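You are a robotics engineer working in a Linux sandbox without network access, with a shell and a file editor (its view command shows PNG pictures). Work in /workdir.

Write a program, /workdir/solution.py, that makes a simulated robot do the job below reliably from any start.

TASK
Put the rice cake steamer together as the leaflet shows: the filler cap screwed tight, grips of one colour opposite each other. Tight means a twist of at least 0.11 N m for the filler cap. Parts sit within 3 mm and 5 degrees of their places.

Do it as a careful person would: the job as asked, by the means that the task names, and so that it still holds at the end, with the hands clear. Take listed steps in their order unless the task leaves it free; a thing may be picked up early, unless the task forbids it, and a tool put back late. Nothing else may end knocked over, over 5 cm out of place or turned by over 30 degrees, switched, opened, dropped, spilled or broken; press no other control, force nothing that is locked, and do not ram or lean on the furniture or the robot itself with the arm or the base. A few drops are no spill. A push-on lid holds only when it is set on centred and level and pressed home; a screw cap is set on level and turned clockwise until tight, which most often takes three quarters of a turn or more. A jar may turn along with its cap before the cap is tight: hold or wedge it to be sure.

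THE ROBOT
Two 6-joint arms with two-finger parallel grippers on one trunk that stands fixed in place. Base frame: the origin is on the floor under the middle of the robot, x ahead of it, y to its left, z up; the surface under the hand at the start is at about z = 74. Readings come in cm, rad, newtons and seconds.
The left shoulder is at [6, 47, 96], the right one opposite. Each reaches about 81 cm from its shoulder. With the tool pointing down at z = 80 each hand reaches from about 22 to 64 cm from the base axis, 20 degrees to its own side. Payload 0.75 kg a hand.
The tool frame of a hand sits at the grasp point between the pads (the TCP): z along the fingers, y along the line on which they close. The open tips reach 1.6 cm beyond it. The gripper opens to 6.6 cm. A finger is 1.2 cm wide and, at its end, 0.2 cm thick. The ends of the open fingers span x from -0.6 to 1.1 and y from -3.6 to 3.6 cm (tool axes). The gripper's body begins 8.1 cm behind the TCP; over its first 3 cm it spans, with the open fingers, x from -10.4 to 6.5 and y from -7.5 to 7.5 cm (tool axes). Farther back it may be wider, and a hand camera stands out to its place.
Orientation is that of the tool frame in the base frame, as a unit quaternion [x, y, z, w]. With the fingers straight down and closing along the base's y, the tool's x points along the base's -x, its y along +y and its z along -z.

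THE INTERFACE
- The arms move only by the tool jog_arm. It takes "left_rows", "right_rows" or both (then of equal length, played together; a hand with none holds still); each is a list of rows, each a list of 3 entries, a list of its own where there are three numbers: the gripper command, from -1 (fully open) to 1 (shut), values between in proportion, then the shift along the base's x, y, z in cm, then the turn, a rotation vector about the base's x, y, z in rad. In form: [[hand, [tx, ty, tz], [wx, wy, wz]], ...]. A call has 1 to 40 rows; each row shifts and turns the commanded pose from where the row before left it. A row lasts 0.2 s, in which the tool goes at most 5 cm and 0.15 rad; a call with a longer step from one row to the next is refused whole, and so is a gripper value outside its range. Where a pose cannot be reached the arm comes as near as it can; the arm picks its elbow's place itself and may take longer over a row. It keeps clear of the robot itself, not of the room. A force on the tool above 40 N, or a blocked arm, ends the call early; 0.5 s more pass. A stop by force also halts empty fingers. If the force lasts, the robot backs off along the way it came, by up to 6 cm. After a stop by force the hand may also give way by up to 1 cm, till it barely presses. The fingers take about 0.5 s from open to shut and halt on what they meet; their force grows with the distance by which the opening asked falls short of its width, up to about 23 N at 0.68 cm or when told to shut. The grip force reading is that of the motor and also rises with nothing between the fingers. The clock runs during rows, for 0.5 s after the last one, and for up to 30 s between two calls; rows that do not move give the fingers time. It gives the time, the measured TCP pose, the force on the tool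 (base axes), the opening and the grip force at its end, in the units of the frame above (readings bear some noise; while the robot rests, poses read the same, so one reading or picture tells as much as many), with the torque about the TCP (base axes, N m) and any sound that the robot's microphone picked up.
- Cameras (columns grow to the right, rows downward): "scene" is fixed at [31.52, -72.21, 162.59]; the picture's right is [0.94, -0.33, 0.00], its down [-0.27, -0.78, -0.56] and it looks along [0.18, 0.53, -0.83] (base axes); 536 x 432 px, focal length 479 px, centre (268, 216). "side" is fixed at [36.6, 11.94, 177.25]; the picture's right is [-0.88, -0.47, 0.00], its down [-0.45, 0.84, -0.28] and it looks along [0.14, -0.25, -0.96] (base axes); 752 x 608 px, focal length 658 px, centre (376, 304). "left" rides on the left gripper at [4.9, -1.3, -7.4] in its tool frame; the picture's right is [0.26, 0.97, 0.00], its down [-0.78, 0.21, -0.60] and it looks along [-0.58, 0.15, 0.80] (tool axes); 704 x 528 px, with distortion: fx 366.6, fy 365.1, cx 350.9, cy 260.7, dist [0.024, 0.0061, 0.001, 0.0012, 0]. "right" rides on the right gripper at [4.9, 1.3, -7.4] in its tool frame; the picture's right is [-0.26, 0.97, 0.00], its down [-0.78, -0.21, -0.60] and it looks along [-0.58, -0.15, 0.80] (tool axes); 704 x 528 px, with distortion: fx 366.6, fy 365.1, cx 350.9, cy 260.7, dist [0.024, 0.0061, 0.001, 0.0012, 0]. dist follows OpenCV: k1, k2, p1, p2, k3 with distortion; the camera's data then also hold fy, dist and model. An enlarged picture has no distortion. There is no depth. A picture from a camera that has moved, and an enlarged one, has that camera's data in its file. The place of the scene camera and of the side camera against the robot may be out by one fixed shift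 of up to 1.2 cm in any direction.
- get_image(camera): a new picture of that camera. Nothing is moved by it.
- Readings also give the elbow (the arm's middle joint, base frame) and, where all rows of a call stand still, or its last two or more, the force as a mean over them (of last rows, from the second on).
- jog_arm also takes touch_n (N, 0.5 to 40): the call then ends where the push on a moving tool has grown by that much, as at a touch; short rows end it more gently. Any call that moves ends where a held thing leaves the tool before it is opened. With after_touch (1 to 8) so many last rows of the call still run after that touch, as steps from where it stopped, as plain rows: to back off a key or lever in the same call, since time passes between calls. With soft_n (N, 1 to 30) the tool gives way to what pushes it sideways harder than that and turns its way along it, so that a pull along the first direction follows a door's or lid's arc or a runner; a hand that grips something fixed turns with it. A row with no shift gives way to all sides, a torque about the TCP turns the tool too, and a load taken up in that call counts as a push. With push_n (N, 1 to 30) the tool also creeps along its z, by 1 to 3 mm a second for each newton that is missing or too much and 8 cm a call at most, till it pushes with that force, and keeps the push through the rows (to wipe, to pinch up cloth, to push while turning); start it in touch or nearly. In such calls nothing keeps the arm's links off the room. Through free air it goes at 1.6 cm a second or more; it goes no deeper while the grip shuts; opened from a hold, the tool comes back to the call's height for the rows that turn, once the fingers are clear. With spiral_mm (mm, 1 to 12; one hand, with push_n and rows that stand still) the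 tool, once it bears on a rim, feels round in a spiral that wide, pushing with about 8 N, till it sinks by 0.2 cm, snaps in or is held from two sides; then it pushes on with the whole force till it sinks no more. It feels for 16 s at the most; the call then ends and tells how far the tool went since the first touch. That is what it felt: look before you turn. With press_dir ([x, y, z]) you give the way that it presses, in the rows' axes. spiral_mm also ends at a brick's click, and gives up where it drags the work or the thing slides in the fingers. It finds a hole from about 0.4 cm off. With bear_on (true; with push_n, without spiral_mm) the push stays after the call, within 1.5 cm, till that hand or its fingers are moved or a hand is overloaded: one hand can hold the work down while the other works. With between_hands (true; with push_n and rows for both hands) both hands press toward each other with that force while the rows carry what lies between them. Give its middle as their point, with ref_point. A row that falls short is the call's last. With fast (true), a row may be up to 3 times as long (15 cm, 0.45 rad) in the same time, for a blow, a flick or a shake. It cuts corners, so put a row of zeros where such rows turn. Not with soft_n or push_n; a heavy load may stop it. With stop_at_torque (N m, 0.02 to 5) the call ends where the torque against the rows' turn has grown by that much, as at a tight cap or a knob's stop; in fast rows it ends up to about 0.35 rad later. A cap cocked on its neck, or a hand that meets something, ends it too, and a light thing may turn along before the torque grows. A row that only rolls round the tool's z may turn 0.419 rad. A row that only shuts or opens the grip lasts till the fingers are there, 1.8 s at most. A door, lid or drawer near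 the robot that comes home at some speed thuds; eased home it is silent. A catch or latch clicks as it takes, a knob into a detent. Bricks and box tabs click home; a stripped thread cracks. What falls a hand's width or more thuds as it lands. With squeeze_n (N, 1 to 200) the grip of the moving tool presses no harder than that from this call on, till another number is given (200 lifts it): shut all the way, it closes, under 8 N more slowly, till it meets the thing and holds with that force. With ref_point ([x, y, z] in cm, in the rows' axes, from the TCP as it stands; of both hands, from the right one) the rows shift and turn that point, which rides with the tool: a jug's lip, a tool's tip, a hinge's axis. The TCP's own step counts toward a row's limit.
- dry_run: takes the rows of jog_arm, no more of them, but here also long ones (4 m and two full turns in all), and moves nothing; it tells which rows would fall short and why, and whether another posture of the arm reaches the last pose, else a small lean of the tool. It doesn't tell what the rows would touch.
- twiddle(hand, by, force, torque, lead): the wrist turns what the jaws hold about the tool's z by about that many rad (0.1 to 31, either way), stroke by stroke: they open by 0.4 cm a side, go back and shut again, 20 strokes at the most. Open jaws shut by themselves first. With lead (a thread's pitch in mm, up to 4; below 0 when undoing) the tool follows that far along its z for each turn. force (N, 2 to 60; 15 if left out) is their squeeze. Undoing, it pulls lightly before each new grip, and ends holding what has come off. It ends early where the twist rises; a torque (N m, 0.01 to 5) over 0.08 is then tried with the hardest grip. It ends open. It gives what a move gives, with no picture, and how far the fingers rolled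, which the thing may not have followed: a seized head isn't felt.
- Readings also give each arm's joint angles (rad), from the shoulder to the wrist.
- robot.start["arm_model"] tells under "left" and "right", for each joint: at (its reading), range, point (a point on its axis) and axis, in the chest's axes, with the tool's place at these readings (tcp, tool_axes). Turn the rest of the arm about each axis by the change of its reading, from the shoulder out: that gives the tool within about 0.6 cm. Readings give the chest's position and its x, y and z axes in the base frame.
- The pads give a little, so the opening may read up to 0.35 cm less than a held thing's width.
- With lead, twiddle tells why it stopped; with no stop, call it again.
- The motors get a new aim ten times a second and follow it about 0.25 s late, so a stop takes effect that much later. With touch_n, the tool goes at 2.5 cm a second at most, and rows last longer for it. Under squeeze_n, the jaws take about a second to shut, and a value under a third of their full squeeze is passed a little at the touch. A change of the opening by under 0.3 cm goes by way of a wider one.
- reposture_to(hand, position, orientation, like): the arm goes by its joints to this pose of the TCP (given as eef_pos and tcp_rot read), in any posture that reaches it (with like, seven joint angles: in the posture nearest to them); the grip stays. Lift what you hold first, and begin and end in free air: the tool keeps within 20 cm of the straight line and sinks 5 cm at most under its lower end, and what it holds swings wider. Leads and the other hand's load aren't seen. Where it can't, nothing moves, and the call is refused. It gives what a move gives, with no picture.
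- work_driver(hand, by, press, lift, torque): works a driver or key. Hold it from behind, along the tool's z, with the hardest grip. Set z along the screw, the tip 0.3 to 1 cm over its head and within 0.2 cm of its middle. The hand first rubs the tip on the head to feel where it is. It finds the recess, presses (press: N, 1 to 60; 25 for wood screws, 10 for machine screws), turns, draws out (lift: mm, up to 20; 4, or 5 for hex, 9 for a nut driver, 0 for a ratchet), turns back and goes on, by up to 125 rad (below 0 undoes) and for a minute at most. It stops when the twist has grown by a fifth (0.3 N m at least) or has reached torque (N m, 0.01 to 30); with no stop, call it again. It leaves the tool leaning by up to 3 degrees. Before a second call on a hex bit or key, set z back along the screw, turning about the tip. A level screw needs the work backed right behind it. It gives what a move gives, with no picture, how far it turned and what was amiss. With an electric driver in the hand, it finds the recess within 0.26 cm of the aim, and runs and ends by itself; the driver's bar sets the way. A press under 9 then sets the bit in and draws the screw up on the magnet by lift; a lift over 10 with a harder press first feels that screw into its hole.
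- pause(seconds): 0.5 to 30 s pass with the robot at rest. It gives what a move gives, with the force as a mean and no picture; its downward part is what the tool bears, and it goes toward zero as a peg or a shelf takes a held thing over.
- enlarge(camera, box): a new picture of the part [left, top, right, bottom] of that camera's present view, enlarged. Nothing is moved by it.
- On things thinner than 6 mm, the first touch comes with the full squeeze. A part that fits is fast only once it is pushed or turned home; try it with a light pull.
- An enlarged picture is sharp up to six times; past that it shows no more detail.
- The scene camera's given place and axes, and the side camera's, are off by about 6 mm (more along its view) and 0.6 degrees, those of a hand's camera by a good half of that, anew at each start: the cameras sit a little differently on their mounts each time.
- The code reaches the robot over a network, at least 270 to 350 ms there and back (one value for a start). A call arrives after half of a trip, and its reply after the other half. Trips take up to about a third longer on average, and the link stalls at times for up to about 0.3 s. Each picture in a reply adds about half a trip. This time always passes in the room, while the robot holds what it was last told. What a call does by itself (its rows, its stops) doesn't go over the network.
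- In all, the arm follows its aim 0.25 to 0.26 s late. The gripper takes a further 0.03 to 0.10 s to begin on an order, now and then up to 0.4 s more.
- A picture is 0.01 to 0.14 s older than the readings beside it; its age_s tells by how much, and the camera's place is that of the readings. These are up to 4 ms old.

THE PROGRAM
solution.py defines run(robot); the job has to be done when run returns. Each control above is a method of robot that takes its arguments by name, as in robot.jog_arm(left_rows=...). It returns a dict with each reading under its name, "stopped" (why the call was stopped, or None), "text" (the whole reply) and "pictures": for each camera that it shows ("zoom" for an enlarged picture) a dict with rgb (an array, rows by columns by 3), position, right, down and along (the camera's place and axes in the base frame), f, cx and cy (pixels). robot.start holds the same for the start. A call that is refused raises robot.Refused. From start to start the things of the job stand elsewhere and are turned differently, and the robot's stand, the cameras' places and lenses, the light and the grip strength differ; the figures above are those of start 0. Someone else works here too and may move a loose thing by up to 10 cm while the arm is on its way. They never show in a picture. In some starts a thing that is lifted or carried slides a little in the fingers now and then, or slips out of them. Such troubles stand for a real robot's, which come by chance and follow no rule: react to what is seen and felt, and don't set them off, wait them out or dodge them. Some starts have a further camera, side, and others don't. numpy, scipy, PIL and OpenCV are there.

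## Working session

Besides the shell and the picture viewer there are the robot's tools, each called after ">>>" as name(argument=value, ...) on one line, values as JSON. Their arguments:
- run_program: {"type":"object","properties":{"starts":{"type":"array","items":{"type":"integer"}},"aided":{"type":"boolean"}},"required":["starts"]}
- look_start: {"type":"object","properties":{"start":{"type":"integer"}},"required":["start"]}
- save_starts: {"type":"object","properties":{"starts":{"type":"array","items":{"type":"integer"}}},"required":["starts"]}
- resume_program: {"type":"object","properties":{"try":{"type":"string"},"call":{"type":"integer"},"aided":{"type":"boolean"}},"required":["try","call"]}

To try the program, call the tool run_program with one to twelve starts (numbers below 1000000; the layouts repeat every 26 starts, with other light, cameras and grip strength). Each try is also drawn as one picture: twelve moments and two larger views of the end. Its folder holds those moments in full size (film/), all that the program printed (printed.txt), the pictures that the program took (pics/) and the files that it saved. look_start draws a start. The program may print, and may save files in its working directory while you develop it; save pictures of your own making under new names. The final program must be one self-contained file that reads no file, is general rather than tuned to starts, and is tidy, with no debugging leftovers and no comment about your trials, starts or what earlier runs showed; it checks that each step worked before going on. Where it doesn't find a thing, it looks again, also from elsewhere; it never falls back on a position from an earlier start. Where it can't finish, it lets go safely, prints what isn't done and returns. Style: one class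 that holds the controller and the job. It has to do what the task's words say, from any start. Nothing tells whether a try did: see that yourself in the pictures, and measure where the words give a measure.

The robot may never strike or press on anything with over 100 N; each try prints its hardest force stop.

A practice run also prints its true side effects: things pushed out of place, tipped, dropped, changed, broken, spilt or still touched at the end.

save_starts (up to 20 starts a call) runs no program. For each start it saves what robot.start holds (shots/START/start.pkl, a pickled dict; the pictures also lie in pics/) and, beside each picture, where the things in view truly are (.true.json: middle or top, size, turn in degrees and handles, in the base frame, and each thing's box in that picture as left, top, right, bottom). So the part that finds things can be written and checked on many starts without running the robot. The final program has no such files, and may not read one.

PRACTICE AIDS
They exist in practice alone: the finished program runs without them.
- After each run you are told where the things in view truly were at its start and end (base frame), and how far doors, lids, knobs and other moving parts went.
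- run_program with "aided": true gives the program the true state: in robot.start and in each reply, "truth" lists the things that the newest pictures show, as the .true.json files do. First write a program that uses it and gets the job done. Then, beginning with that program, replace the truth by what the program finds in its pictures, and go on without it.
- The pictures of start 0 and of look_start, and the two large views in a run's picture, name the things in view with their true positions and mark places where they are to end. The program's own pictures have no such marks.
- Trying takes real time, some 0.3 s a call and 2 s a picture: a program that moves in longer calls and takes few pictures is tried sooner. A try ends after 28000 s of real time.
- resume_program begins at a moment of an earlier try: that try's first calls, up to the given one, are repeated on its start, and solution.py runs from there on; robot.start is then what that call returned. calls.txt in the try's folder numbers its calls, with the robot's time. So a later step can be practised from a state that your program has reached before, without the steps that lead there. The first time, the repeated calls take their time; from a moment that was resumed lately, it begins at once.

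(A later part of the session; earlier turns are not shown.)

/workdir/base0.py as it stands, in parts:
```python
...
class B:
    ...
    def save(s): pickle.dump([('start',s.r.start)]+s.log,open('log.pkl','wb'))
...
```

```bash
cd /workdir; cmp solution.py final_v3.py && echo same; ls runs | tail -15; wc -l solution.py; ls runs/035_start2024 runs/035_start2010
```

```text
same
032_start1016
032_start1017
034_start620
035_start2006
035_start2007
035_start2009
035_start2010
035_start2011
035_start2013
035_start2014
035_start2015
035_start2016
035_start2018
035_start2021
035_start2024
1824 solution.py
runs/035_start2010:
calls.txt
film
film.png
pics
printed.txt
solution.py

runs/035_start2024:
calls.txt
film
film.png
pics
printed.txt
solution.py
```

```bash
cd /workdir; echo ---2010; tail -60 runs/035_start2010/printed.txt; echo ---2024; tail -80 runs/035_start2024/printed.txt
```

```text
---2010
Setback: the lid is not where it was
Setback: row 1 steps farther than a row can; nothing moved
Setback: row 1 steps farther than a row can; nothing moved
Setback: the seal is not where it was
Setback: row 1 steps farther than a row can; nothing moved
Setback: the fingers missed the seal
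Setback: the left arm was stopped: stopped in row 1 (left hand): the force on the tool passed its limit at 46 N (the readings are from after the stop); the commanded pose is now the measured one
Setback: row 1 steps farther than a row can; nothing moved
Setback: the left arm was stopped: stopped in row 3 (left hand): the force on the tool passed its limit at 40 N (the readings are from after the stop); the commanded pose is now the measured one
Setback: the seal is not where it was
Setback: row 1 steps farther than a row can; nothing moved
Not done: seal, seal, tube, tube, tube, tube, grip, grip, grip, grip
---2024
Setback: the cap does not get tight
Setback: the cap does not get tight
Setback: the cap does not get tight
Setback: the fingers missed the cap
Not done: cap, seal, seal, seal, seal, tube, tube, tube, tube, grip, grip, grip, grip
```

View /workdir/runs/035_start2010/film.png

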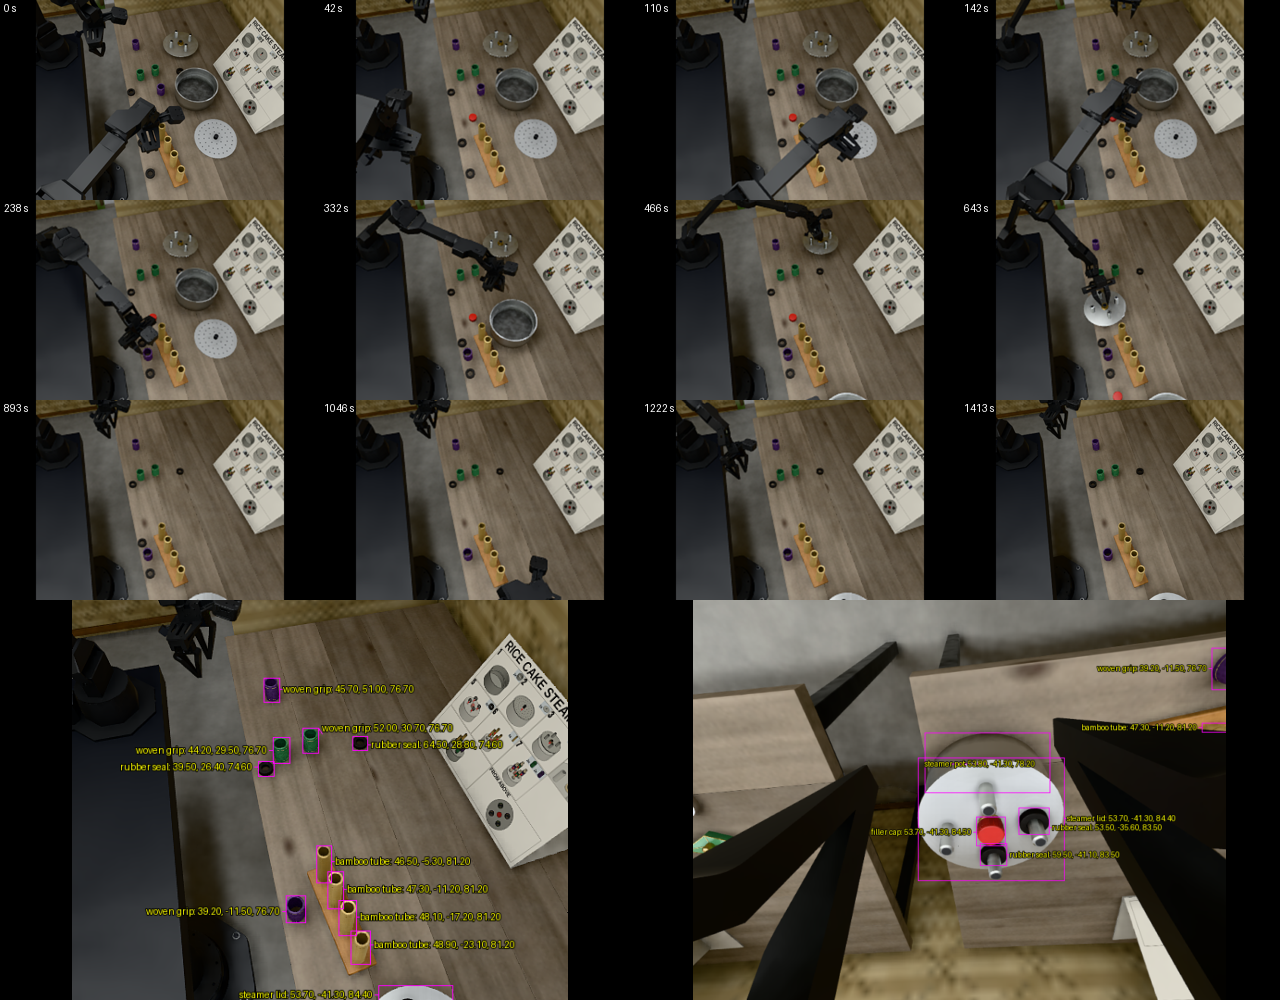

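View /workdir/runs/035_start2024/film.png

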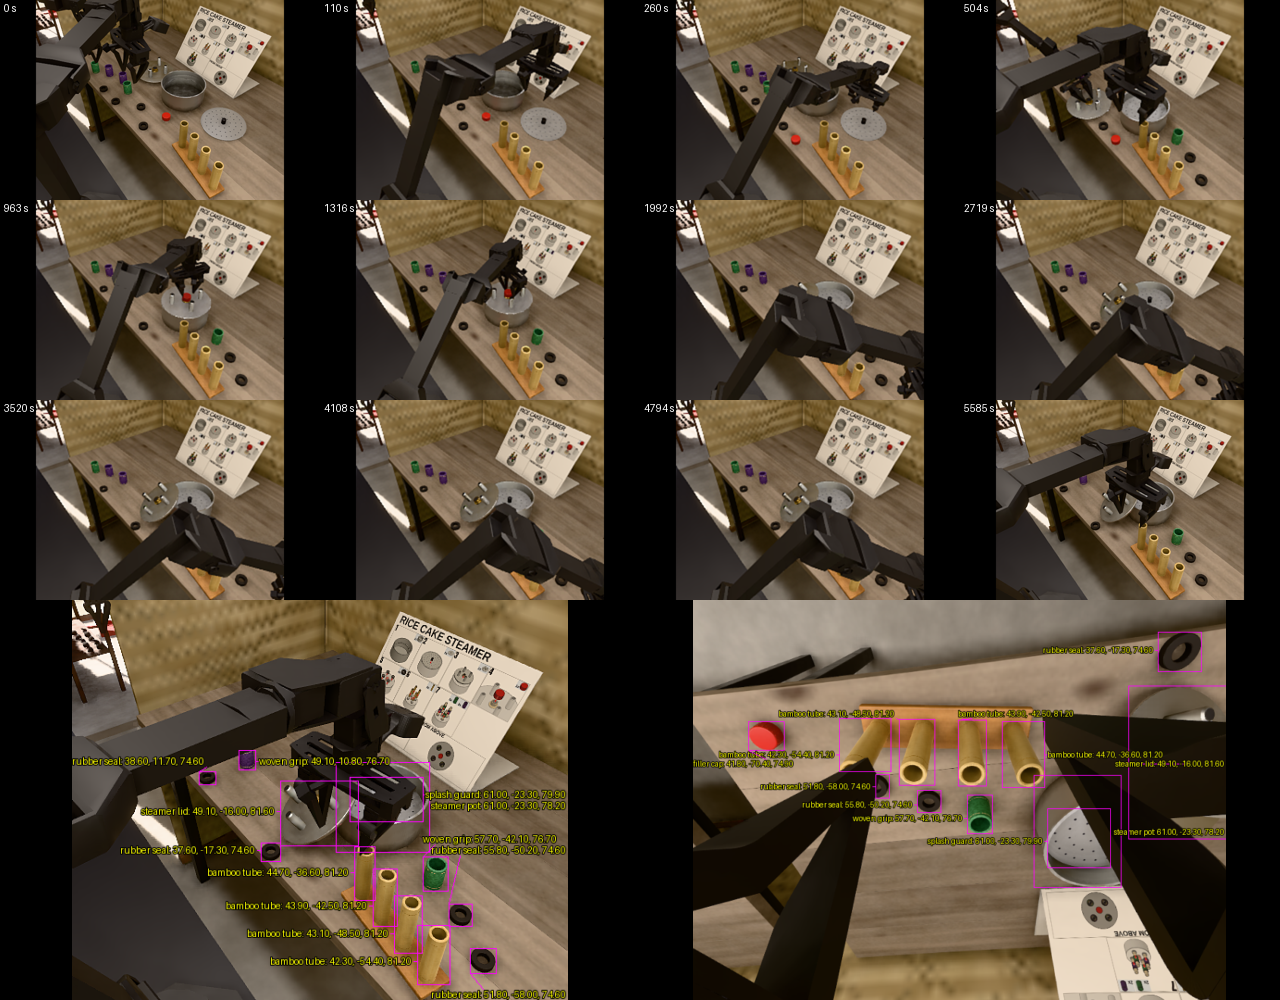

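View /workdir/runs/035_start2021/film.png

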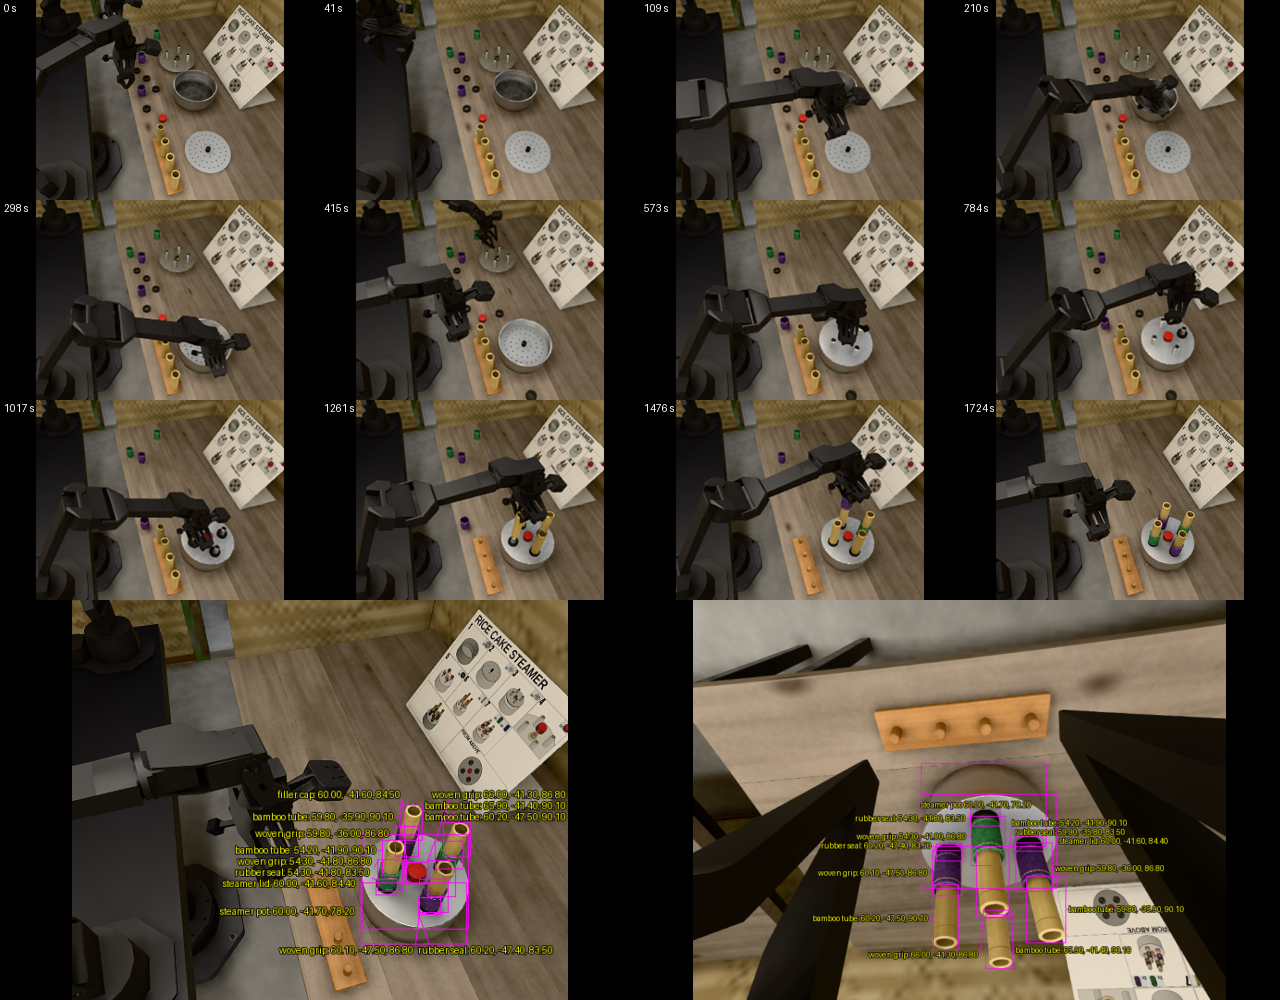

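```bash
cd /workdir; diff final_v2.py final_v3.py; grep -n "def " solution.py
```

```text
66c66
< GUARD_REACH, WORK_REACH, HOOK_DEPTH, LONGEST_PUSH = 63.0, 57.5, 2.2, 15.0
---
> GUARD_REACH, WORK_REACH, EASY_REACH, HOOK_DEPTH, LONGEST_PUSH = 63.0, 57.5, 58.0, 2.2, 15.0
69a70
> SEEMS_HIGHER = 0.17  # how far up its line of sight a held seal or tube is seen
1116c1117
<         nearer = min(limit, max(apart(thing.p, self.right.shoulder) - 4, 58 * fallen(thing)))
---
>         nearer = min(limit, max(apart(thing.p, self.right.shoulder) - 4, EASY_REACH * fallen(thing)))
1139a1141,1142
>         if thing.kind == 'seal' and apart(thing.p, self.right.shoulder) > EASY_REACH:
>             tilts = tilts[:2]  # a hand that leans more sees a seal almost edge on: it had better come nearer first
1244c1247,1248
<                       (self.plan_hop(thing, max(apart(thing.p, self.right.shoulder) - 4, 58)) for thing in things),
---
>                       (self.plan_hop(thing, max(apart(thing.p, self.right.shoulder) - 4, EASY_REACH))
>                        for thing in things),
1601c1605,1607
<                     return pose.p + SHAPES[guide.kind].height * pose.axes[:, 2]
---
>                     sight = self.held_foot(arm) - view.eye
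>                     allowance = SEEMS_HIGHER * (guide.kind == 'nozzle') * sight * [1, 1, 0] / sight[2]
>                     return pose.p + SHAPES[guide.kind].height * pose.axes[:, 2] + allowance
1635c1641
<         for _ in range(3):
---
>         for _ in range(1 if thing.kind == 'seal' else 3):  # a seal that catches tips over in the fingers
77:def rot(vector):
81:def rotvec(matrix):
85:def turn(axis, angle):
93:def orient(azimuth, tilt=0.0):
98:def bearing(vector):
102:def heading(angle):
106:def ring(radius, z, count, phase=0.0):
110:def apart(a, b):
115:def off_segment(point, a, b):
122:def make_thing(kind, colour, p):
126:def cheapest(plans):
130:def berth(thing):
135:def hover(thing):
140:def lean_of(thing):
144:def fallen(thing):
148:def lying(thing):
152:def turn_over(thing):
159:def make_arm(model, chest):
172:def set_errors(arm, errors):
179:def elbow_of(arm, q):
185:def forward(arm, q):
192:def inverse(arm, p, R):
206:def jacobian(arm, q, offset):
213:def strain(arm, p, R):
221:def within_reach(arm, p, R):
228:def droop(arm, q):
238:def hand_outline(opening):
253:def grasp_pose(kind, foot, azimuth, tilt, axis=UP):
261:def gaps(points, solids):
268:def nozzles_of(thing):
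274:def solids_of(thing):
289:def underside(kind):
300:def ramp(value, low, high):
330:def cue(name, colour):
335:def marks_of(thing, detail=True):
354:def contour(mark, eye, density):
384:def project(view, points):
395:def colours(view, pixels):
401:def cover(view, points, margin):
408:def camera_of(picture):
413:def make_view(arm, picture, opening):
433:def altered(record, **changes):
437:def place_camera(view):
442:def blocked(points, eye, solids):
457:def match(view, marks, places, axes, reach, density=12, solids=()):
478:def edges(view, marks, p, axes, span, solids=()):
511:def nudge(p, axes, change, frame, pivot):
517:def fit(view, marks, p, axes, spread, frame=np.eye(3), pivot=None, solids=(), spans=(6, 3, 2)):
527:        def misses(x):
543:def scan(view, marks, p, axes, reach, widths, frame=np.eye(3), pivot=None, solids=()):
555:def settle(view, thing, pose, solids, rise, lean):
568:def measure(view, thing, within, solids=(), rise=0.0, lean=0.0):
578:def freedom(thing):
586:def measure_held(view, thing, hold):
601:def measure_sleeve(view, thing, entry, solids):
615:def measure_seated(view, thing, entry, solids):
629:def level_grid(low, high, step, z):
634:def starting_places(kind):
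638:def resting_places(thing, solids, low, high):
657:def attitudes(thing):
666:def detect(view, thing, places, least=0.5):
686:def agreement(views, thing, places, axes, solids, reach=0.3):
696:def find(views, thing, places, count, solids):
708:def guesses(views, thing, places, ways, solids):
731:def recognise(views, thing, places, solids):
747:def white_balance(views):
756:def table_edge(views, start, outward, along):
769:def sightings_of(view, thing, p, axes=np.eye(3)):
782:def calibrate(arms, views, sightings, tolerances):
793:    def landmarks(x):
802:    def misses(x):
833:    def __init__(self, robot):
840:    def set_up_arm(self, name):
853:    def reading(self, name):
856:    def pose(self, arm):
860:    def held_foot(self, arm):
864:    def borne(self, arm):
868:    def opening(self, arm):
871:    def infer_aim(self, arm):
876:    def jog(self, arm, steps, **options):
891:    def follow(self, arm, path, touching=False):
915:    def line(self, arm, start, end, step):
931:    def glide(self, arm, p, R, step=1.0, touching=False):
934:    def rise(self, arm, by, step=1.0):
938:    def steer(self, arm, offset, goal, step=0.3, within=np.inf):
944:        def miss():
971:    def wiggle(self, arm, goal):
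985:    def travel(self, arm, p, R):
1010:    def park(self, arm):
1016:    def set_fingers(self, arm, opening):
1022:    def loose(self):
1025:    def solids(self, *without):
1031:    def room(self, arm, p, R, solids, outline, carried=True):
1039:    def best_azimuth(self, arm, thing, tilt, solids, lift, play):
1057:    def plan_carry(self, arm, thing, spots, tilts, lift=4.0):
1076:    def spots_for(self, thing, stops=(), reserved=()):
1100:    def shaded(self, thing, place, pot):
1106:    def in_the_way(self, thing, a, b):
1111:    def plan_hop(self, thing, limit=np.inf, reserved=()):
1127:    def plan_righting(self, thing):
1138:    def plan_install(self, thing, seat):
1150:    def plan_drag(self, goal):
1176:    def routes_from(self, start, reach, things, count):
1204:    def choose_routes(self):
1216:    def rehearse(self, routes, bound):
1230:    def next_move(self):
1252:    def book(self, move):
1263:    def look(self, arm):
1269:    def viewpoint(self, arm, thing, poses):
1284:    def locate(self, view, thing, within):
1293:    def confirm(self, arm, thing, within):
1299:    def overlook(self, arm, place, views):
1308:    def sweep(self):
1324:    def survey(self):
1353:    def refine(self, views):
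1371:    def map_table(self, views):
1388:    def search(self, thing):
1413:    def find_in_seat(self, thing, seat, least):
1419:    def held_pose(self, arm, foot, azimuth):
1425:    def lose_hold(self, arm):
1431:    def check_hold(self, arm):
1443:    def held_lean(self, arm):
1448:    def over(self, plan, height):
1452:    def grasp(self, plan):
1467:    def pick(self, plan):
1487:    def lift_clear(self, arm):
1497:    def let_go(self, arm):
1504:    def put_down(self, plan):
1517:    def drag(self, plan):
1537:    def lay_out_seats(self):
1539:        def seat(kind, base, offset, entry, colour=None):
1552:    def foot_of(self, seat):
1555:    def placed(self):
1558:    def set_seat(self, thing, seat):
1568:    def restack(self):
1575:    def guide_of(self, seat):
1582:    def sight_pot(self, plan):
1590:    def sight_guide(self, arm, seat, azimuth):
1612:    def enter(self, arm, seat, azimuth):
1635:    def insert(self, plan, azimuth):
1655:    def turn_cap(self, arm):
1657:        def twist():
1660:        def roll(step, rows):
1672:    def screw_on(self, plan):
1694:    def install(self, plan):
1707:    def inspect(self, arm, thing, seat, least=0.5):
1736:    def next_seat(self):
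1742:    def advance(self):
1764:    def set_aside(self, arm):
1777:    def free_hand(self, arm):
1791:    def attempt(self, action, *arguments):
1800:    def work(self):
1823:def run(robot):
```

```bash
cd /workdir; sed -n 868,1020p solution.py; sed -n 1650,1824p solution.py
```

```text
    def opening(self, arm):
        return self.state[arm.name + '_opening']

    def infer_aim(self, arm):
        """The commanded pose that goes with the readings and the friction taken up."""
        sag, band = droop(arm.ideal, arm.q)
        arm.aim = forward(arm.ideal, arm.q - sag + arm.lag * band)

    def jog(self, arm, steps, **options):
        """Plays (shift, twist) steps. Only a stop that the options ask for is no setback."""
        rows = [[arm.grip, list(map(float, shift)), list(map(float, twist))] for shift, twist in steps]
        arm.parked = False
        for first in range(0, len(rows), 40):
            self.state = self.robot.jog_arm(**{arm.name + '_rows': rows[first:first + 40]}, **options)
            arm.q = inverse(arm.ideal, *self.reading(arm.name))
            if self.state['stopped'] or options:
                arm.lag = np.zeros(6)
                self.infer_aim(arm)
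            if arm.hold and self.opening(arm) < SHAPES[arm.hold.thing.kind].width - 1.2:
                self.lose_hold(arm)
            if self.state['stopped'] and not options:
                raise RuntimeError(f"the {arm.name} arm was stopped: {self.state['stopped']}")

    def follow(self, arm, path, touching=False):
        """Runs through the poses, one to a row, taking up each joint's friction ahead of time."""
        steps, aim, joints, lag, turned = [], arm.aim, arm.q, arm.lag, arm.q
        for p, R in path:
            wanted = inverse(arm, p, R)
            moves = abs(wanted - joints) > 0.0006
            way = np.where(moves, np.sign(wanted - joints), lag)
            turned = np.where(way * lag < 0, joints, turned)
            lag, joints = way, np.where(moves, wanted, joints)
            sag, band = droop(arm.ideal, joints)
            command = joints - sag + lag * band
            p, R = forward(arm.ideal, command)
            shift, twist = p - aim[0], rotvec(R @ aim[1].T)
            parts = int(max(norm(shift) / 4.9, norm(twist) / 0.147)) + 1
            steps += [(shift / parts, twist / parts)] * parts
            aim = p, R
        self.jog(arm, steps + [STILL])
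        if touching:
            arm.aim, arm.lag = aim, lag
        else:
            travelled = (arm.q - turned) * lag > 0.004
            arm.lag = np.where(travelled, np.sign(lag), np.clip((command + sag - arm.q) / band, -1, 1))
            self.infer_aim(arm)

    def line(self, arm, start, end, step):
        """Poses along a straight line, turning with the arm's bearing, slower at both ends."""
        (p0, R0), (p1, R1) = start, end
        swings = [bearing(turn(2, -bearing(p - arm.shoulder) - np.pi / 2) @ R[:, 1]) for p, R in (start, end)]
        lean0, lean1 = (turn(2, -bearing(p - arm.shoulder) - swing) @ R for (p, R), swing in zip((start, end), swings))
        twist = rotvec(lean1 @ lean0.T)
        angle = abs(swings[1] - swings[0]) + norm(twist)
        count = int(max(norm(p1 - p0) / step, angle / 0.11, norm(rotvec(R1 @ R0.T)) / 0.11)) + 1
        weights = np.r_[0.5, np.ones(count - 1), 0.5] if count > 2 else np.ones(count)
        poses = []
        for share in np.cumsum(weights) / weights.sum():
            p = p0 + share * (p1 - p0)
            R = turn(2, bearing(p - arm.shoulder) + np.interp(share, (0, 1), swings)) @ rot(share * twist) @ lean0
            poses.append((within_reach(arm, p, R), R))
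        return poses

    def glide(self, arm, p, R, step=1.0, touching=False):
        self.follow(arm, self.line(arm, self.pose(arm), (p, R), step), touching)

    def rise(self, arm, by, step=1.0):
        p, R = self.pose(arm)
        self.glide(arm, p + by * UP, R, step)

    def steer(self, arm, offset, goal, step=0.3, within=np.inf):
        """Lowers a point that rides with the tool onto goal, in steps corrected from the readings.

        Shoulder and elbow have much play, so they never turn back; the wrist makes up for them.
        False if something holds the tool up short of it.
        """
        def miss():
            p, R = self.pose(arm)
            return np.r_[goal - p - R @ offset, rotvec(axes @ R.T)]

        axes, band, slope = self.pose(arm)[1], droop(arm.ideal, arm.q)[1], jacobian(arm, arm.q, offset)
        sinks = np.linalg.solve(slope, np.r_[-UP, 0 * UP]) * HEAVY_JOINTS
        bounds = np.where(sinks > 0, 0, -np.inf), np.where(sinks < 0, 0, np.inf)
        weights, owed, spare = np.array([1, 1, 1, 3, 3, 1.0]), 0.0, 3
        for _ in range(40):
            wanted, before = miss(), arm.q
            if wanted[2] > -0.08 and (not spare or norm(wanted[:2]) < within):
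                return True
            spare -= wanted[2] > -0.08
            wanted[:3] = np.clip(wanted[:3], [-0.4, -0.4, -step], [0.4, 0.4, 0.0])
            change = optimize.lsq_linear(weights[:, None] * slope, weights * wanted, bounds, method='bvls').x
            light = ~HEAVY_JOINTS & (abs(change) * norm(weights[:, None] * slope, axis=0) > 0.02)
            change = change * (light | HEAVY_JOINTS) + 0.8 * light * (np.sign(change) - arm.lag) * band
            p, R = forward(arm.ideal, inverse(arm.ideal, *arm.aim) + change)
            self.jog(arm, [((p - arm.aim[0]) / 2, rotvec(R @ arm.aim[1].T) / 2)] * 2 + [STILL])
            moved = arm.q - before
            arm.lag = np.where((moved * change > 0) & (abs(moved) > 0.001), np.sign(change),
                               np.clip(arm.lag + (change - moved) / band, -1, 1))
            arm.aim, owed = (p, R), max(owed + slope[2] @ moved - wanted[2], 0.0)
            if self.borne(arm) > np.interp(owed, (0.1, 0.4), (14.0, 6.5)):
                break
        return miss()[2] > -0.35

    def wiggle(self, arm, goal):
        """Lowers the held part toward goal while the wrist circles, so that it slips off a rim that it meets."""
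        band, slope = droop(arm.ideal, arm.q)[1], jacobian(arm, arm.q, arm.hold.foot)
        way, wrist = goal - self.held_foot(arm), slice(3, 5)
        start, sink = inverse(arm.ideal, *arm.aim), np.linalg.solve(slope, np.r_[way, 0 * UP])
        start[wrist] -= (arm.lag * band)[wrist]
        circle = ring(1.0, 0, 6)[:, :2] * (WIGGLE / norm(slope[:2, wrist], axis=0) + band[wrist])
        circles = max(round(-way[2] / SINK_PER_CIRCLE), 2)
        joints = np.linspace(start, start + sink, 6 * circles + 1)
        joints[:-1, wrist] += np.tile(circle, (circles, 1))
        aims = [arm.aim] + [forward(arm.ideal, q) for q in joints]
        self.jog(arm, [(b[0] - a[0], rotvec(b[1] @ a[1].T)) for a, b in zip(aims, aims[1:])] + [STILL])
        arm.aim, arm.lag[wrist] = aims[-1], 0

    def travel(self, arm, p, R):
        """Goes to a pose by the lowest way that clears everything."""
        other = self.left if arm is self.right else self.right
        if not other.parked and apart(p, other.shoulder) < apart(p, arm.shoulder) + 50:
            self.park(other)
        ends = self.pose(arm), (p, R)
        solids, outline = self.solids(), hand_outline(self.opening(arm))
        needed = [min(self.room(arm, *end, solids, outline).min(), 2.5) - 0.1 for end in ends]
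        best = None
        for height, inward in sorted(((z, d) for z in np.arange(min(ends[0][0][2], p[2]), 118, 2.0) for d in (0, 10)),
                                     key=sum):
            tops = [(within_reach(arm, np.r_[at[:2], max(at[2], height)], axes), axes) for at, axes in ends]
            middle = [(at - inward * heading(bearing(at - arm.shoulder)), axes) for at, axes in tops if inward]
            corners = [ends[0], tops[0], *middle, tops[1], ends[1]]
            legs = [(a, b) for a, b in zip(corners, corners[1:]) if norm(a[0] - b[0]) > 0.01 or a[1] is not b[1]]
            spare = min(self.room(arm, at, axes, solids, outline).min()
                        - min(2.5, *(need + 0.4 * apart(at, end[0]) for need, end in zip(needed, ends)))
                        for leg in legs for at, axes in self.line(arm, *leg, 1.5))
            if best is None or spare > best[0]:
                best = spare, legs
            if spare > 0:
                break
        step = (1.2 if arm.hold.thing.kind == 'lid' else 2.2) if arm.hold else 3.0  # the lid is heavy
        self.follow(arm, [pose for leg in best[1] for pose in self.line(arm, *leg, step)])

    def park(self, arm):
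        azimuth = -0.15 * np.sign(arm.shoulder[1])
        arm.parked = True
        self.travel(arm, np.r_[(arm.shoulder + 28 * heading(azimuth))[:2], 104], orient(azimuth))
        arm.parked = True

    def set_fingers(self, arm, opening):
        arm.grip = float(np.clip(1 - 2 * opening / FULL_OPENING, -1, 1))
        self.jog(arm, [STILL])

    # ------------------------------------------------------------ planning
        if thing.p[2] > goal[2] + 1.0:
            self.glide(arm, p + goal - thing.p + 0.6 * UP, R, 0.5, touching=True)
        if thing.kind != 'cap':
            self.steer(arm, arm.hold.foot, goal + 0.05 * UP, 0.4)

    def turn_cap(self, arm):
        """One stroke clockwise; true if the cap is tight. Pressing on it keeps the lid from turning along."""
        def twist():
            return -self.reading(arm.name)[1][:, 2] @ self.state[arm.name + '_torque']

        def roll(step, rows):
            return [(0 * UP, step * arm.aim[1][:, 2])] * rows

        self.jog(arm, roll((STROKE - arm.q[5]) / 40, 40), push_n=CAP_PUSH, stop_at_torque=0.12)
        if not self.state['stopped'] and twist() < TIGHT_TWIST:
            return False
        twists = []
        for _ in range(3):
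            self.jog(arm, roll(0.04, 4) + [STILL] * 2, push_n=CAP_PUSH)
            twists.append(twist())
        return np.median(twists) > TIGHT_TWIST

    def screw_on(self, plan):
        """Sets the cap on the neck, unless it is there, and turns it, taking hold anew till it is tight."""
        arm, cap = plan.arm, plan.thing
        wound = altered(plan, azimuth=bearing(self.lid.p - arm.shoulder) + STROKE + arm.offsets[5])
        if apart(cap.p, self.lid.p) > 2.5:
            self.insert(plan, wound.azimuth)
        else:
            self.travel(arm, *self.over(wound, 5.0))
            self.grasp(wound)
        arm.hold = None
        for _ in range(7):
            tight = self.turn_cap(arm)
            self.lid.p = np.r_[self.pose(arm)[0][:2], self.lid.p[2]]  # the pot may slide under the hand
            self.restack()
            if tight:
                return
            cap.p = np.r_[self.lid.p[:2], max(cap.p[2] - PITCH * STROKE / np.pi, plan.foot[2])]
            self.let_go(arm)
            self.rise(arm, hover(cap) + 1)
            self.grasp(wound)
        raise RuntimeError('the cap does not get tight')

    def install(self, plan):
        arm, thing = plan.arm, plan.thing
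        if thing.kind == 'cap':
            self.screw_on(plan)
        else:
            self.insert(plan, plan.final)
        self.let_go(arm)
        self.book(plan)
        top = self.solids()[apart(self.solids(), thing.p) < 7, 4].max()
        self.rise(arm, top + 3 - self.pose(arm)[0][2])
        if not self.inspect(arm, thing, plan.seat):
            raise RuntimeError(f'the {thing.kind} does not sit in its place')

    def inspect(self, arm, thing, seat, least=0.5):
        """Whether a part is seen to sit in the seat. If it is not, it counts as loose, or as lost."""
        self.set_seat(thing, seat)
        azimuth, thing.lost = bearing(thing.p - arm.shoulder), False
        poses = [(np.r_[(thing.p - back * heading(azimuth + swing))[:2], z], orient(azimuth + swing))
                 for z in (thing.p[2] + 11, 100) for back in (6, 10, 14) for swing in (0, 0.6, -0.6, 1.2, -1.2, 2, -2)]
        self.set_fingers(arm, FULL_OPENING)
        self.look(arm)
        misfit = None
        for _ in range(3):
            p, R = self.viewpoint(arm, thing, poses)
            self.travel(arm, p, R)
            view = self.look(arm)
            if thing is not self.lid and not self.locate(view, seat.base, 1.0):
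                self.locate(view, seat.base, 3.0)
            pose = measure_seated(view, thing, seat.entry, self.solids(thing))
            if pose.share > least and pose.sits:
                if thing is self.lid:
                    self.locate(view, thing, 1.0)
                return True
            if pose.share > least:
                misfit = pose
            poses = [other for other in poses if apart(other[0], p) > 5]
        self.set_seat(thing, None)
        thing.lost = misfit is None
        if misfit:
            thing.p, thing.axes = misfit.p, misfit.axes
        return False

    def next_seat(self):
        """The first open step; among like ones the farthest, so that no hand reaches over a tall part."""
        waiting = [seat for seat in self.seats if not seat.part]
        return max((seat for seat in waiting if seat.kind == waiting[0].kind),
                   key=lambda seat: apart(self.foot_of(seat), self.right.shoulder), default=None)

    def advance(self):
        """Does the next thing that the state of the table calls for."""
        if not self.seats:
            self.survey()
            return self.lay_out_seats()
        for thing in self.things:
            if thing.lost:
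                return self.search(thing)
        move = self.routes and self.next_move()
        if not move:
            self.choose_routes()
            move = self.next_move()
        if not move:
            raise LookupError(f'the {self.next_seat().kind} cannot be brought to its place')
        if move.thing is self.pot:
            self.drag(move)
        elif move.seat:
            self.install(move)
        else:
            self.pick(move)
            self.put_down(move)

    def set_aside(self, arm):
        """Puts what a hand holds down on the table."""
        thing, solids, plans = arm.hold.thing, self.solids(), []
        for spot in self.spots_for(thing):
            if not spot.blockers and len(plans) < 20:
                there = make_thing(thing.kind, None, spot.foot)
                cost, final = self.best_azimuth(arm, there, arm.hold.tilt, solids, 4.0, PLAY_TO_LEAVE)
                if cost < np.inf:
                    plans.append(altered(spot, cost=spot.cost + cost, arm=arm, thing=thing, final=final,
                                         azimuth=arm.hold.azimuth))
        self.lift_clear(arm)
        self.put_down(cheapest(plans) or arm.hold.origin)

    def free_hand(self, arm):
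        """Frees a hand after a setback. A part that has entered its seat stays there."""
        for _ in range(3):
            if arm.hold:
                seat, foot = self.next_seat(), self.held_foot(arm)
                if apart(foot, self.foot_of(seat)) > 0.8 or foot[2] > self.foot_of(seat)[2] + seat.entry + 0.1:
                    self.attempt(self.set_aside, arm)
        if arm.hold:
            arm.hold.thing.p, arm.hold.thing.lost = self.held_foot(arm), True
            arm.hold = None
        if not arm.parked:
            self.set_fingers(arm, max(self.opening(arm) + 1.5, 4.5))
            self.rise(arm, 4.0)

    def attempt(self, action, *arguments):
        """Whether the action went through without a setback."""
        try:
            action(*arguments)
        except (RuntimeError, ValueError, self.robot.Refused) as setback:
            print(f'Setback: {setback}')
            return False
        return True

    def work(self):
        setbacks = 0
        try:
            for _ in range(150):
                done = len(self.placed())
                if setbacks > 8 or (self.seats and not self.next_seat()):
                    break
                if not self.attempt(self.advance):
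                    setbacks += 1
                    for arm in self.arms:
                        self.attempt(self.free_hand, arm)
                elif len(self.placed()) > done:
                    setbacks = 0
        except LookupError as reason:
            print(f'Cannot go on: {reason}')
        for arm in self.arms:
            if arm.hold:
                self.attempt(self.free_hand, arm)
            self.attempt(self.park, arm)
        undone = [seat.kind for seat in self.seats if not seat.part] if self.seats else ['everything']
        print('Not done: ' + ', '.join(undone) if undone else 'The steamer is put together.')


def run(robot):
    Steamer(robot).work()
```

```bash
cd /workdir; wc -l runs/035_start2010/calls.txt; grep -n -i -E "refus|stopped|farther" runs/035_start2010/calls.txt | cut -c1-300 | tail -20; tail -70 runs/035_start2010/calls.txt | cut -c1-220; ls runs/035_start2024/film
```

```text
735 runs/035_start2010/calls.txt
666 1315.4 s jog_arm
667 1317.7 s jog_arm
668 1318.0 s get_image
669 1319.5 s jog_arm
670 1319.8 s get_image
671 1321.3 s jog_arm
672 1322.8 s jog_arm
673 1324.3 s jog_arm
674 1325.8 s jog_arm
675 1327.2 s jog_arm
676 1328.8 s jog_arm
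677 1330.2 s jog_arm
678 1331.7 s jog_arm
679 1333.3 s jog_arm
680 1334.7 s jog_arm
681 1336.2 s jog_arm
682 1337.6 s jog_arm
683 1339.1 s jog_arm
684 1340.5 s jog_arm
685 1342.0 s jog_arm
686 1343.5 s jog_arm
687 1345.0 s jog_arm
688 1346.5 s jog_arm
689 1348.0 s jog_arm
690 1349.9 s jog_arm
691 1351.0 s jog_arm
692 1353.3 s jog_arm
693 1355.0 s jog_arm
694 1355.3 s get_image
695 1356.6 s jog_arm
696 1358.9 s jog_arm
697 1360.0 s jog_arm
698 1360.4 s get_image
699 1361.8 s jog_arm
700 1362.2 s get_image
701 1365.7 s jog_arm
702 1366.1 s get_image
703 1369.3 s jog_arm
704 1369.7 s get_image
705 1371.3 s jog_arm
706 1371.7 s get_image
707 1373.2 s jog_arm
708 1374.7 s jog_arm
709 1376.2 s jog_arm
710 1377.4 s jog_arm
711 1378.9 s jog_arm
712 1380.5 s jog_arm
713 1381.5 s jog_arm
714 1383.0 s jog_arm
715 1384.2 s jog_arm
716 1385.7 s jog_arm
717 1386.7 s jog_arm
718 1388.2 s jog_arm
719 1389.3 s jog_arm
720 1390.7 s jog_arm
721 1391.9 s jog_arm
722 1393.3 s jog_arm
723 1394.4 s jog_arm
724 1395.8 s jog_arm
725 1396.9 s jog_arm
726 1398.2 s jog_arm
727 1399.7 s jog_arm
728 1400.8 s jog_arm
729 1402.2 s jog_arm
730 1403.7 s jog_arm
731 1405.2 s jog_arm
732 1406.8 s jog_arm
733 1409.4 s jog_arm
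734 1411.7 s jog_arm
735 1412.9 s jog_arm
00_0s.png
01_110s.png
02_260s.png
03_504s.png
04_963s.png
05_1316s.png
06_1992s.png
07_2719s.png
08_3520s.png
09_4108s.png
10_4794s.png
11_5585s.png
```

```bash
cd /workdir; nproc; for d in runs/03[2-5]_* runs/02[3-9]_* runs/03[01]_*; do f=$(ls -tr $d/pics 2>/dev/null | head -1); l=$(ls -tr $d/pics 2>/dev/null| tail -1); echo "$d calls=$(wc -l < $d/calls.txt) pics=$(ls $d/pics | grep -c png) first=$(stat -c %y $d/pics/$f | cut -c12-19) last=$(stat -c %y $d/pics/$l | cut -c12-19) sol=$(stat -c %y $d/solution.py | cut -c9-19) film=$(stat -c %y $d/film.png | cut -c12-19)"; done; stat -c '%y %n' final_v2.py final_v3.py solution.py
```

```text
2
runs/032_start1006 calls=844 pics=213 first=00:00:00 last=00:00:00 sol=24 00:11:54 film=00:00:00
runs/032_start1007 calls=715 pics=208 first=00:00:00 last=00:00:00 sol=24 00:11:16 film=00:00:00
runs/032_start1008 calls=800 pics=202 first=00:00:00 last=00:00:00 sol=24 00:11:53 film=00:00:00
runs/032_start1009 calls=1064 pics=291 first=00:00:00 last=00:00:00 sol=24 00:12:28 film=00:00:00
runs/032_start1010 calls=817 pics=209 first=00:00:00 last=00:00:00 sol=24 00:11:10 film=00:00:00
runs/032_start1011 calls=786 pics=203 first=00:00:00 last=00:00:00 sol=24 00:11:16 film=00:00:00
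runs/032_start1012 calls=825 pics=211 first=00:00:00 last=00:00:00 sol=24 00:11:49 film=00:00:00
runs/032_start1013 calls=829 pics=208 first=00:00:00 last=00:00:00 sol=24 00:12:35 film=00:00:00
runs/032_start1014 calls=834 pics=208 first=00:00:00 last=00:00:00 sol=24 00:12:36 film=00:00:00
runs/032_start1015 calls=833 pics=213 first=00:00:00 last=00:00:00 sol=24 00:12:38 film=00:00:00
runs/032_start1016 calls=730 pics=189 first=00:00:00 last=00:00:00 sol=24 00:11:15 film=00:00:00
runs/032_start1017 calls=761 pics=196 first=00:00:00 last=00:00:00 sol=24 00:11:56 film=00:00:00
runs/034_start620 calls=530 pics=17 first=00:00:00 last=00:00:00 sol=24 01:55:51 film=00:00:00
runs/035_start2006 calls=907 pics=223 first=00:00:00 last=00:00:00 sol=24 02:26:10 film=00:00:00
runs/035_start2007 calls=789 pics=197 first=00:00:00 last=00:00:00 sol=24 02:26:11 film=00:00:00
runs/035_start2009 calls=853 pics=212 first=00:00:00 last=00:00:00 sol=24 02:27:16 film=00:00:00
runs/035_start2010 calls=735 pics=154 first=00:00:00 last=00:00:00 sol=24 02:26:56 film=00:00:00
runs/035_start2011 calls=826 pics=211 first=00:00:00 last=00:00:00 sol=24 02:26:10 film=00:00:00
runs/035_start2013 calls=846 pics=210 first=00:00:00 last=00:00:00 sol=24 02:27:17 film=00:00:00
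runs/035_start2014 calls=803 pics=206 first=00:00:00 last=00:00:00 sol=24 02:27:13 film=00:00:00
runs/035_start2015 calls=854 pics=220 first=00:00:00 last=00:00:00 sol=24 02:25:06 film=00:00:00
runs/035_start2016 calls=818 pics=204 first=00:00:00 last=00:00:00 sol=24 02:25:12 film=00:00:00
runs/035_start2018 calls=970 pics=239 first=00:00:00 last=00:00:00 sol=24 02:25:12 film=00:00:00
runs/035_start2021 calls=848 pics=211 first=00:00:00 last=00:00:00 sol=24 02:25:54 film=00:00:00
runs/035_start2024 calls=3651 pics=791 first=00:00:00 last=00:00:00 sol=24 02:25:12 film=00:00:00
runs/023_start525 calls=783 pics=191 first=00:00:00 last=00:00:00 sol=23 21:10:44 film=00:00:00
runs/023_start526 calls=824 pics=202 first=00:00:00 last=00:00:00 sol=23 21:10:44 film=00:00:00
runs/024_start526 calls=179 pics=10 first=00:00:00 last=00:00:00 sol=23 22:10:13 film=00:00:00
runs/025_start616 calls=721 pics=180 first=00:00:00 last=00:00:00 sol=23 22:20:10 film=00:00:00
runs/025_start617 calls=621 pics=162 first=00:00:00 last=00:00:00 sol=23 22:21:05 film=00:00:00
runs/025_start618 calls=626 pics=167 first=00:00:00 last=00:00:00 sol=23 22:21:05 film=00:00:00
runs/025_start619 calls=717 pics=181 first=00:00:00 last=00:00:00 sol=23 22:19:22 film=00:00:00
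runs/025_start620 calls=720 pics=180 first=00:00:00 last=00:00:00 sol=23 22:19:21 film=00:00:00
runs/025_start621 calls=644 pics=164 first=00:00:00 last=00:00:00 sol=23 22:20:09 film=00:00:00
runs/025_start622 calls=655 pics=169 first=00:00:00 last=00:00:00 sol=23 22:20:56 film=00:00:00
runs/025_start623 calls=663 pics=168 first=00:00:00 last=00:00:00 sol=23 22:19:21 film=00:00:00
runs/025_start624 calls=629 pics=162 first=00:00:00 last=00:00:00 sol=23 22:21:06 film=00:00:00
runs/025_start625 calls=646 pics=170 first=00:00:00 last=00:00:00 sol=23 22:19:22 film=00:00:00
runs/025_start626 calls=579 pics=155 first=00:00:00 last=00:00:00 sol=23 22:20:09 film=00:00:00
runs/025_start627 calls=627 pics=163 first=00:00:00 last=00:00:00 sol=23 22:20:04 film=00:00:00
runs/026_start618 calls=219 pics=6 first=00:00:00 last=00:00:00 sol=23 23:38:34 film=00:00:00
runs/027_start616 calls=220 pics=7 first=00:00:00 last=00:00:00 sol=23 23:46:56 film=00:00:00
runs/028_start618 calls=222 pics=6 first=00:00:00 last=00:00:00 sol=23 23:56:29 film=00:00:00
runs/029_start618 calls=219 pics=6 first=00:00:00 last=00:00:00 sol=24 00:00:40 film=00:00:00
runs/030_start616 calls=219 pics=7 first=00:00:00 last=00:00:00 sol=24 00:03:44 film=00:00:00
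runs/031_start616 calls=224 pics=7 first=00:00:00 last=00:00:00 sol=24 00:07:36 film=00:00:00
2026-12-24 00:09:54.389801133 +0000 final_v2.py
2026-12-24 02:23:25.453935111 +0000 final_v3.py
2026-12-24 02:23:25.351175720 +0000 solution.py
```

```bash
cd /workdir; python3 - <<'E'
from PIL import Image, ImageDraw
import glob
for b in ('035','032'):
    ds=sorted(glob.glob(f'runs/{b}_start*'))
    M=Image.new('RGB',(4*480,3*360))
    for i,d in enumerate(ds):
        im=Image.open(d+'/film.png').convert('RGB').crop((693,600,1226,1000)).resize((480,360))
        ImageDraw.Draw(im).text((5,5),d[-4:],fill='red')
        M.paste(im,((i%4)*480,(i//4)*360))
    M.save(f'ends_{b}.png')
# hand-camera pictures between 1300 and 2000 s in 2024
calls={}
for l in open('runs/035_start2024/calls.txt'):
    w=l.split()
    try: calls[int(w[0])]=(float(w[1]),w[3])
    except Exception: pass
gets=[(n,t) for n,(t,k) in calls.items() if k=='get_image']
ps=sorted(glob.glob('runs/035_start2024/pics/*.png'))
print(len(gets),len(ps),ps[:8])
print([(i,n,t) for i,(n,t) in enumerate(gets) if 900<t<2000])
E
```

```text
787 791 ['runs/035_start2024/pics/000_left.png', 'runs/035_start2024/pics/000_right.png', 'runs/035_start2024/pics/000_scene.png', 'runs/035_start2024/pics/000_side.png', 'runs/035_start2024/pics/004_left.png', 'runs/035_start2024/pics/006_left.png', 'runs/035_start2024/pics/009_left.png', 'runs/035_start2024/pics/011_left.png']
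[(94, 410, 903.6), (95, 424, 930.2), (96, 445, 968.3), (97, 455, 1004.9), (98, 474, 1038.2), (99, 491, 1083.8), (100, 509, 1113.9), (101, 524, 1136.5), (102, 542, 1169.7), (103, 555, 1196.7), (104, 568, 1220.3), (105, 581, 1243.2), (106, 592, 1280.2), (107, 604, 1302.8), (108, 623, 1334.2), (109, 630, 1349.9), (110, 632, 1352.8), (111, 639, 1363.0), (112, 641, 1368.7), (113, 650, 1381.6), (114, 652, 1384.9), (115, 654, 1387.8), (116, 660, 1398.4), (117, 662, 1401.7), (118, 664, 1405.6), (119, 666, 1409.2), (120, 668, 1412.3), (121, 674, 1421.3), (122, 676, 1423.5), (123, 685, 1436.3), (124, 687, 1438.5), (125, 689, 1441.5), (126, 696, 1451.8), (127, 698, 1455.3), (128, 706, 1466.6), (129, 708, 1469.2), (130, 710, 1472.1), (131, 716, 1481.0), (132, 718, 1484.8), (133, 725, 1494.6), (134, 727, 1498.3), (135, 729, 1501.5), (136, 731, 1505.8), (137, 733, 1512.1), (138, 735, 1514.9), (139, 743, 1527.0), (140, 746, 1539.1), (141, 754, 1550.4), (142, 756, 1553.7), (143, 758, 1556.6), (144, 764, 1565.9), (145, 766, 1567.9), (146, 776, 1582.2), (147, 778, 1584.3), (148, 780, 1587.4), (149, 786, 1596.6), (150, 788, 1598.6), (151, 797, 1611.4), (152, 799, 1613.6), (153, 801, 1616.4), (154, 808, 1627.4), (155, 810, 1629.5), (156, 820, 1643.9), (157, 822, 1646.0), (158, 824, 1649.0), (159, 833, 1662.9), (160, 835, 1665.0), (161, 844, 1677.7), (162, 846, 1679.8), (163, 848, 1682.6), (164, 855, 1692.8), (165, 857, 1694.9), (166, 867, 1709.4), (167, 869, 1711.6), (168, 871, 1714.4), (169, 878, 1724.7), (170, 880, 1726.8), (171, 890, 1741.3), (172, 892, 1743.4), (173, 894, 1746.3), (174, 901, 1756.1), (175, 903, 1758.1), (176, 913, 1772.4), (177, 915, 1774.5), (178, 917, 1777.5), (179, 924, 1788.2), (180, 926, 1790.3), (181, 935, 1803.6), (182, 937, 1805.7), (183, 939, 1808.5), (184, 946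, 1818.5), (185, 948, 1820.5), (186, 957, 1833.4), (187, 959, 1835.6), (188, 961, 1838.4), (189, 968, 1848.8), (190, 970, 1850.8), (191, 979, 1863.6), (192, 981, 1865.8), (193, 983, 1868.7), (194, 989, 1877.8), (195, 991, 1880.0), (196, 1001, 1893.7), (197, 1003, 1895.9), (198, 1005, 1899.0), (199, 1014, 1912.3), (200, 1016, 1914.3), (201, 1025, 1927.6), (202, 1027, 1929.8), (203, 1029, 1932.8), (204, 1035, 1942.0), (205, 1037, 1944.0), (206, 1046, 1957.1), (207, 1048, 1959.3), (208, 1050, 1962.4), (209, 1058, 1974.4), (210, 1060, 1976.5), (211, 1070, 1990.6), (212, 1072, 1992.8), (213, 1074, 1995.9)]
```

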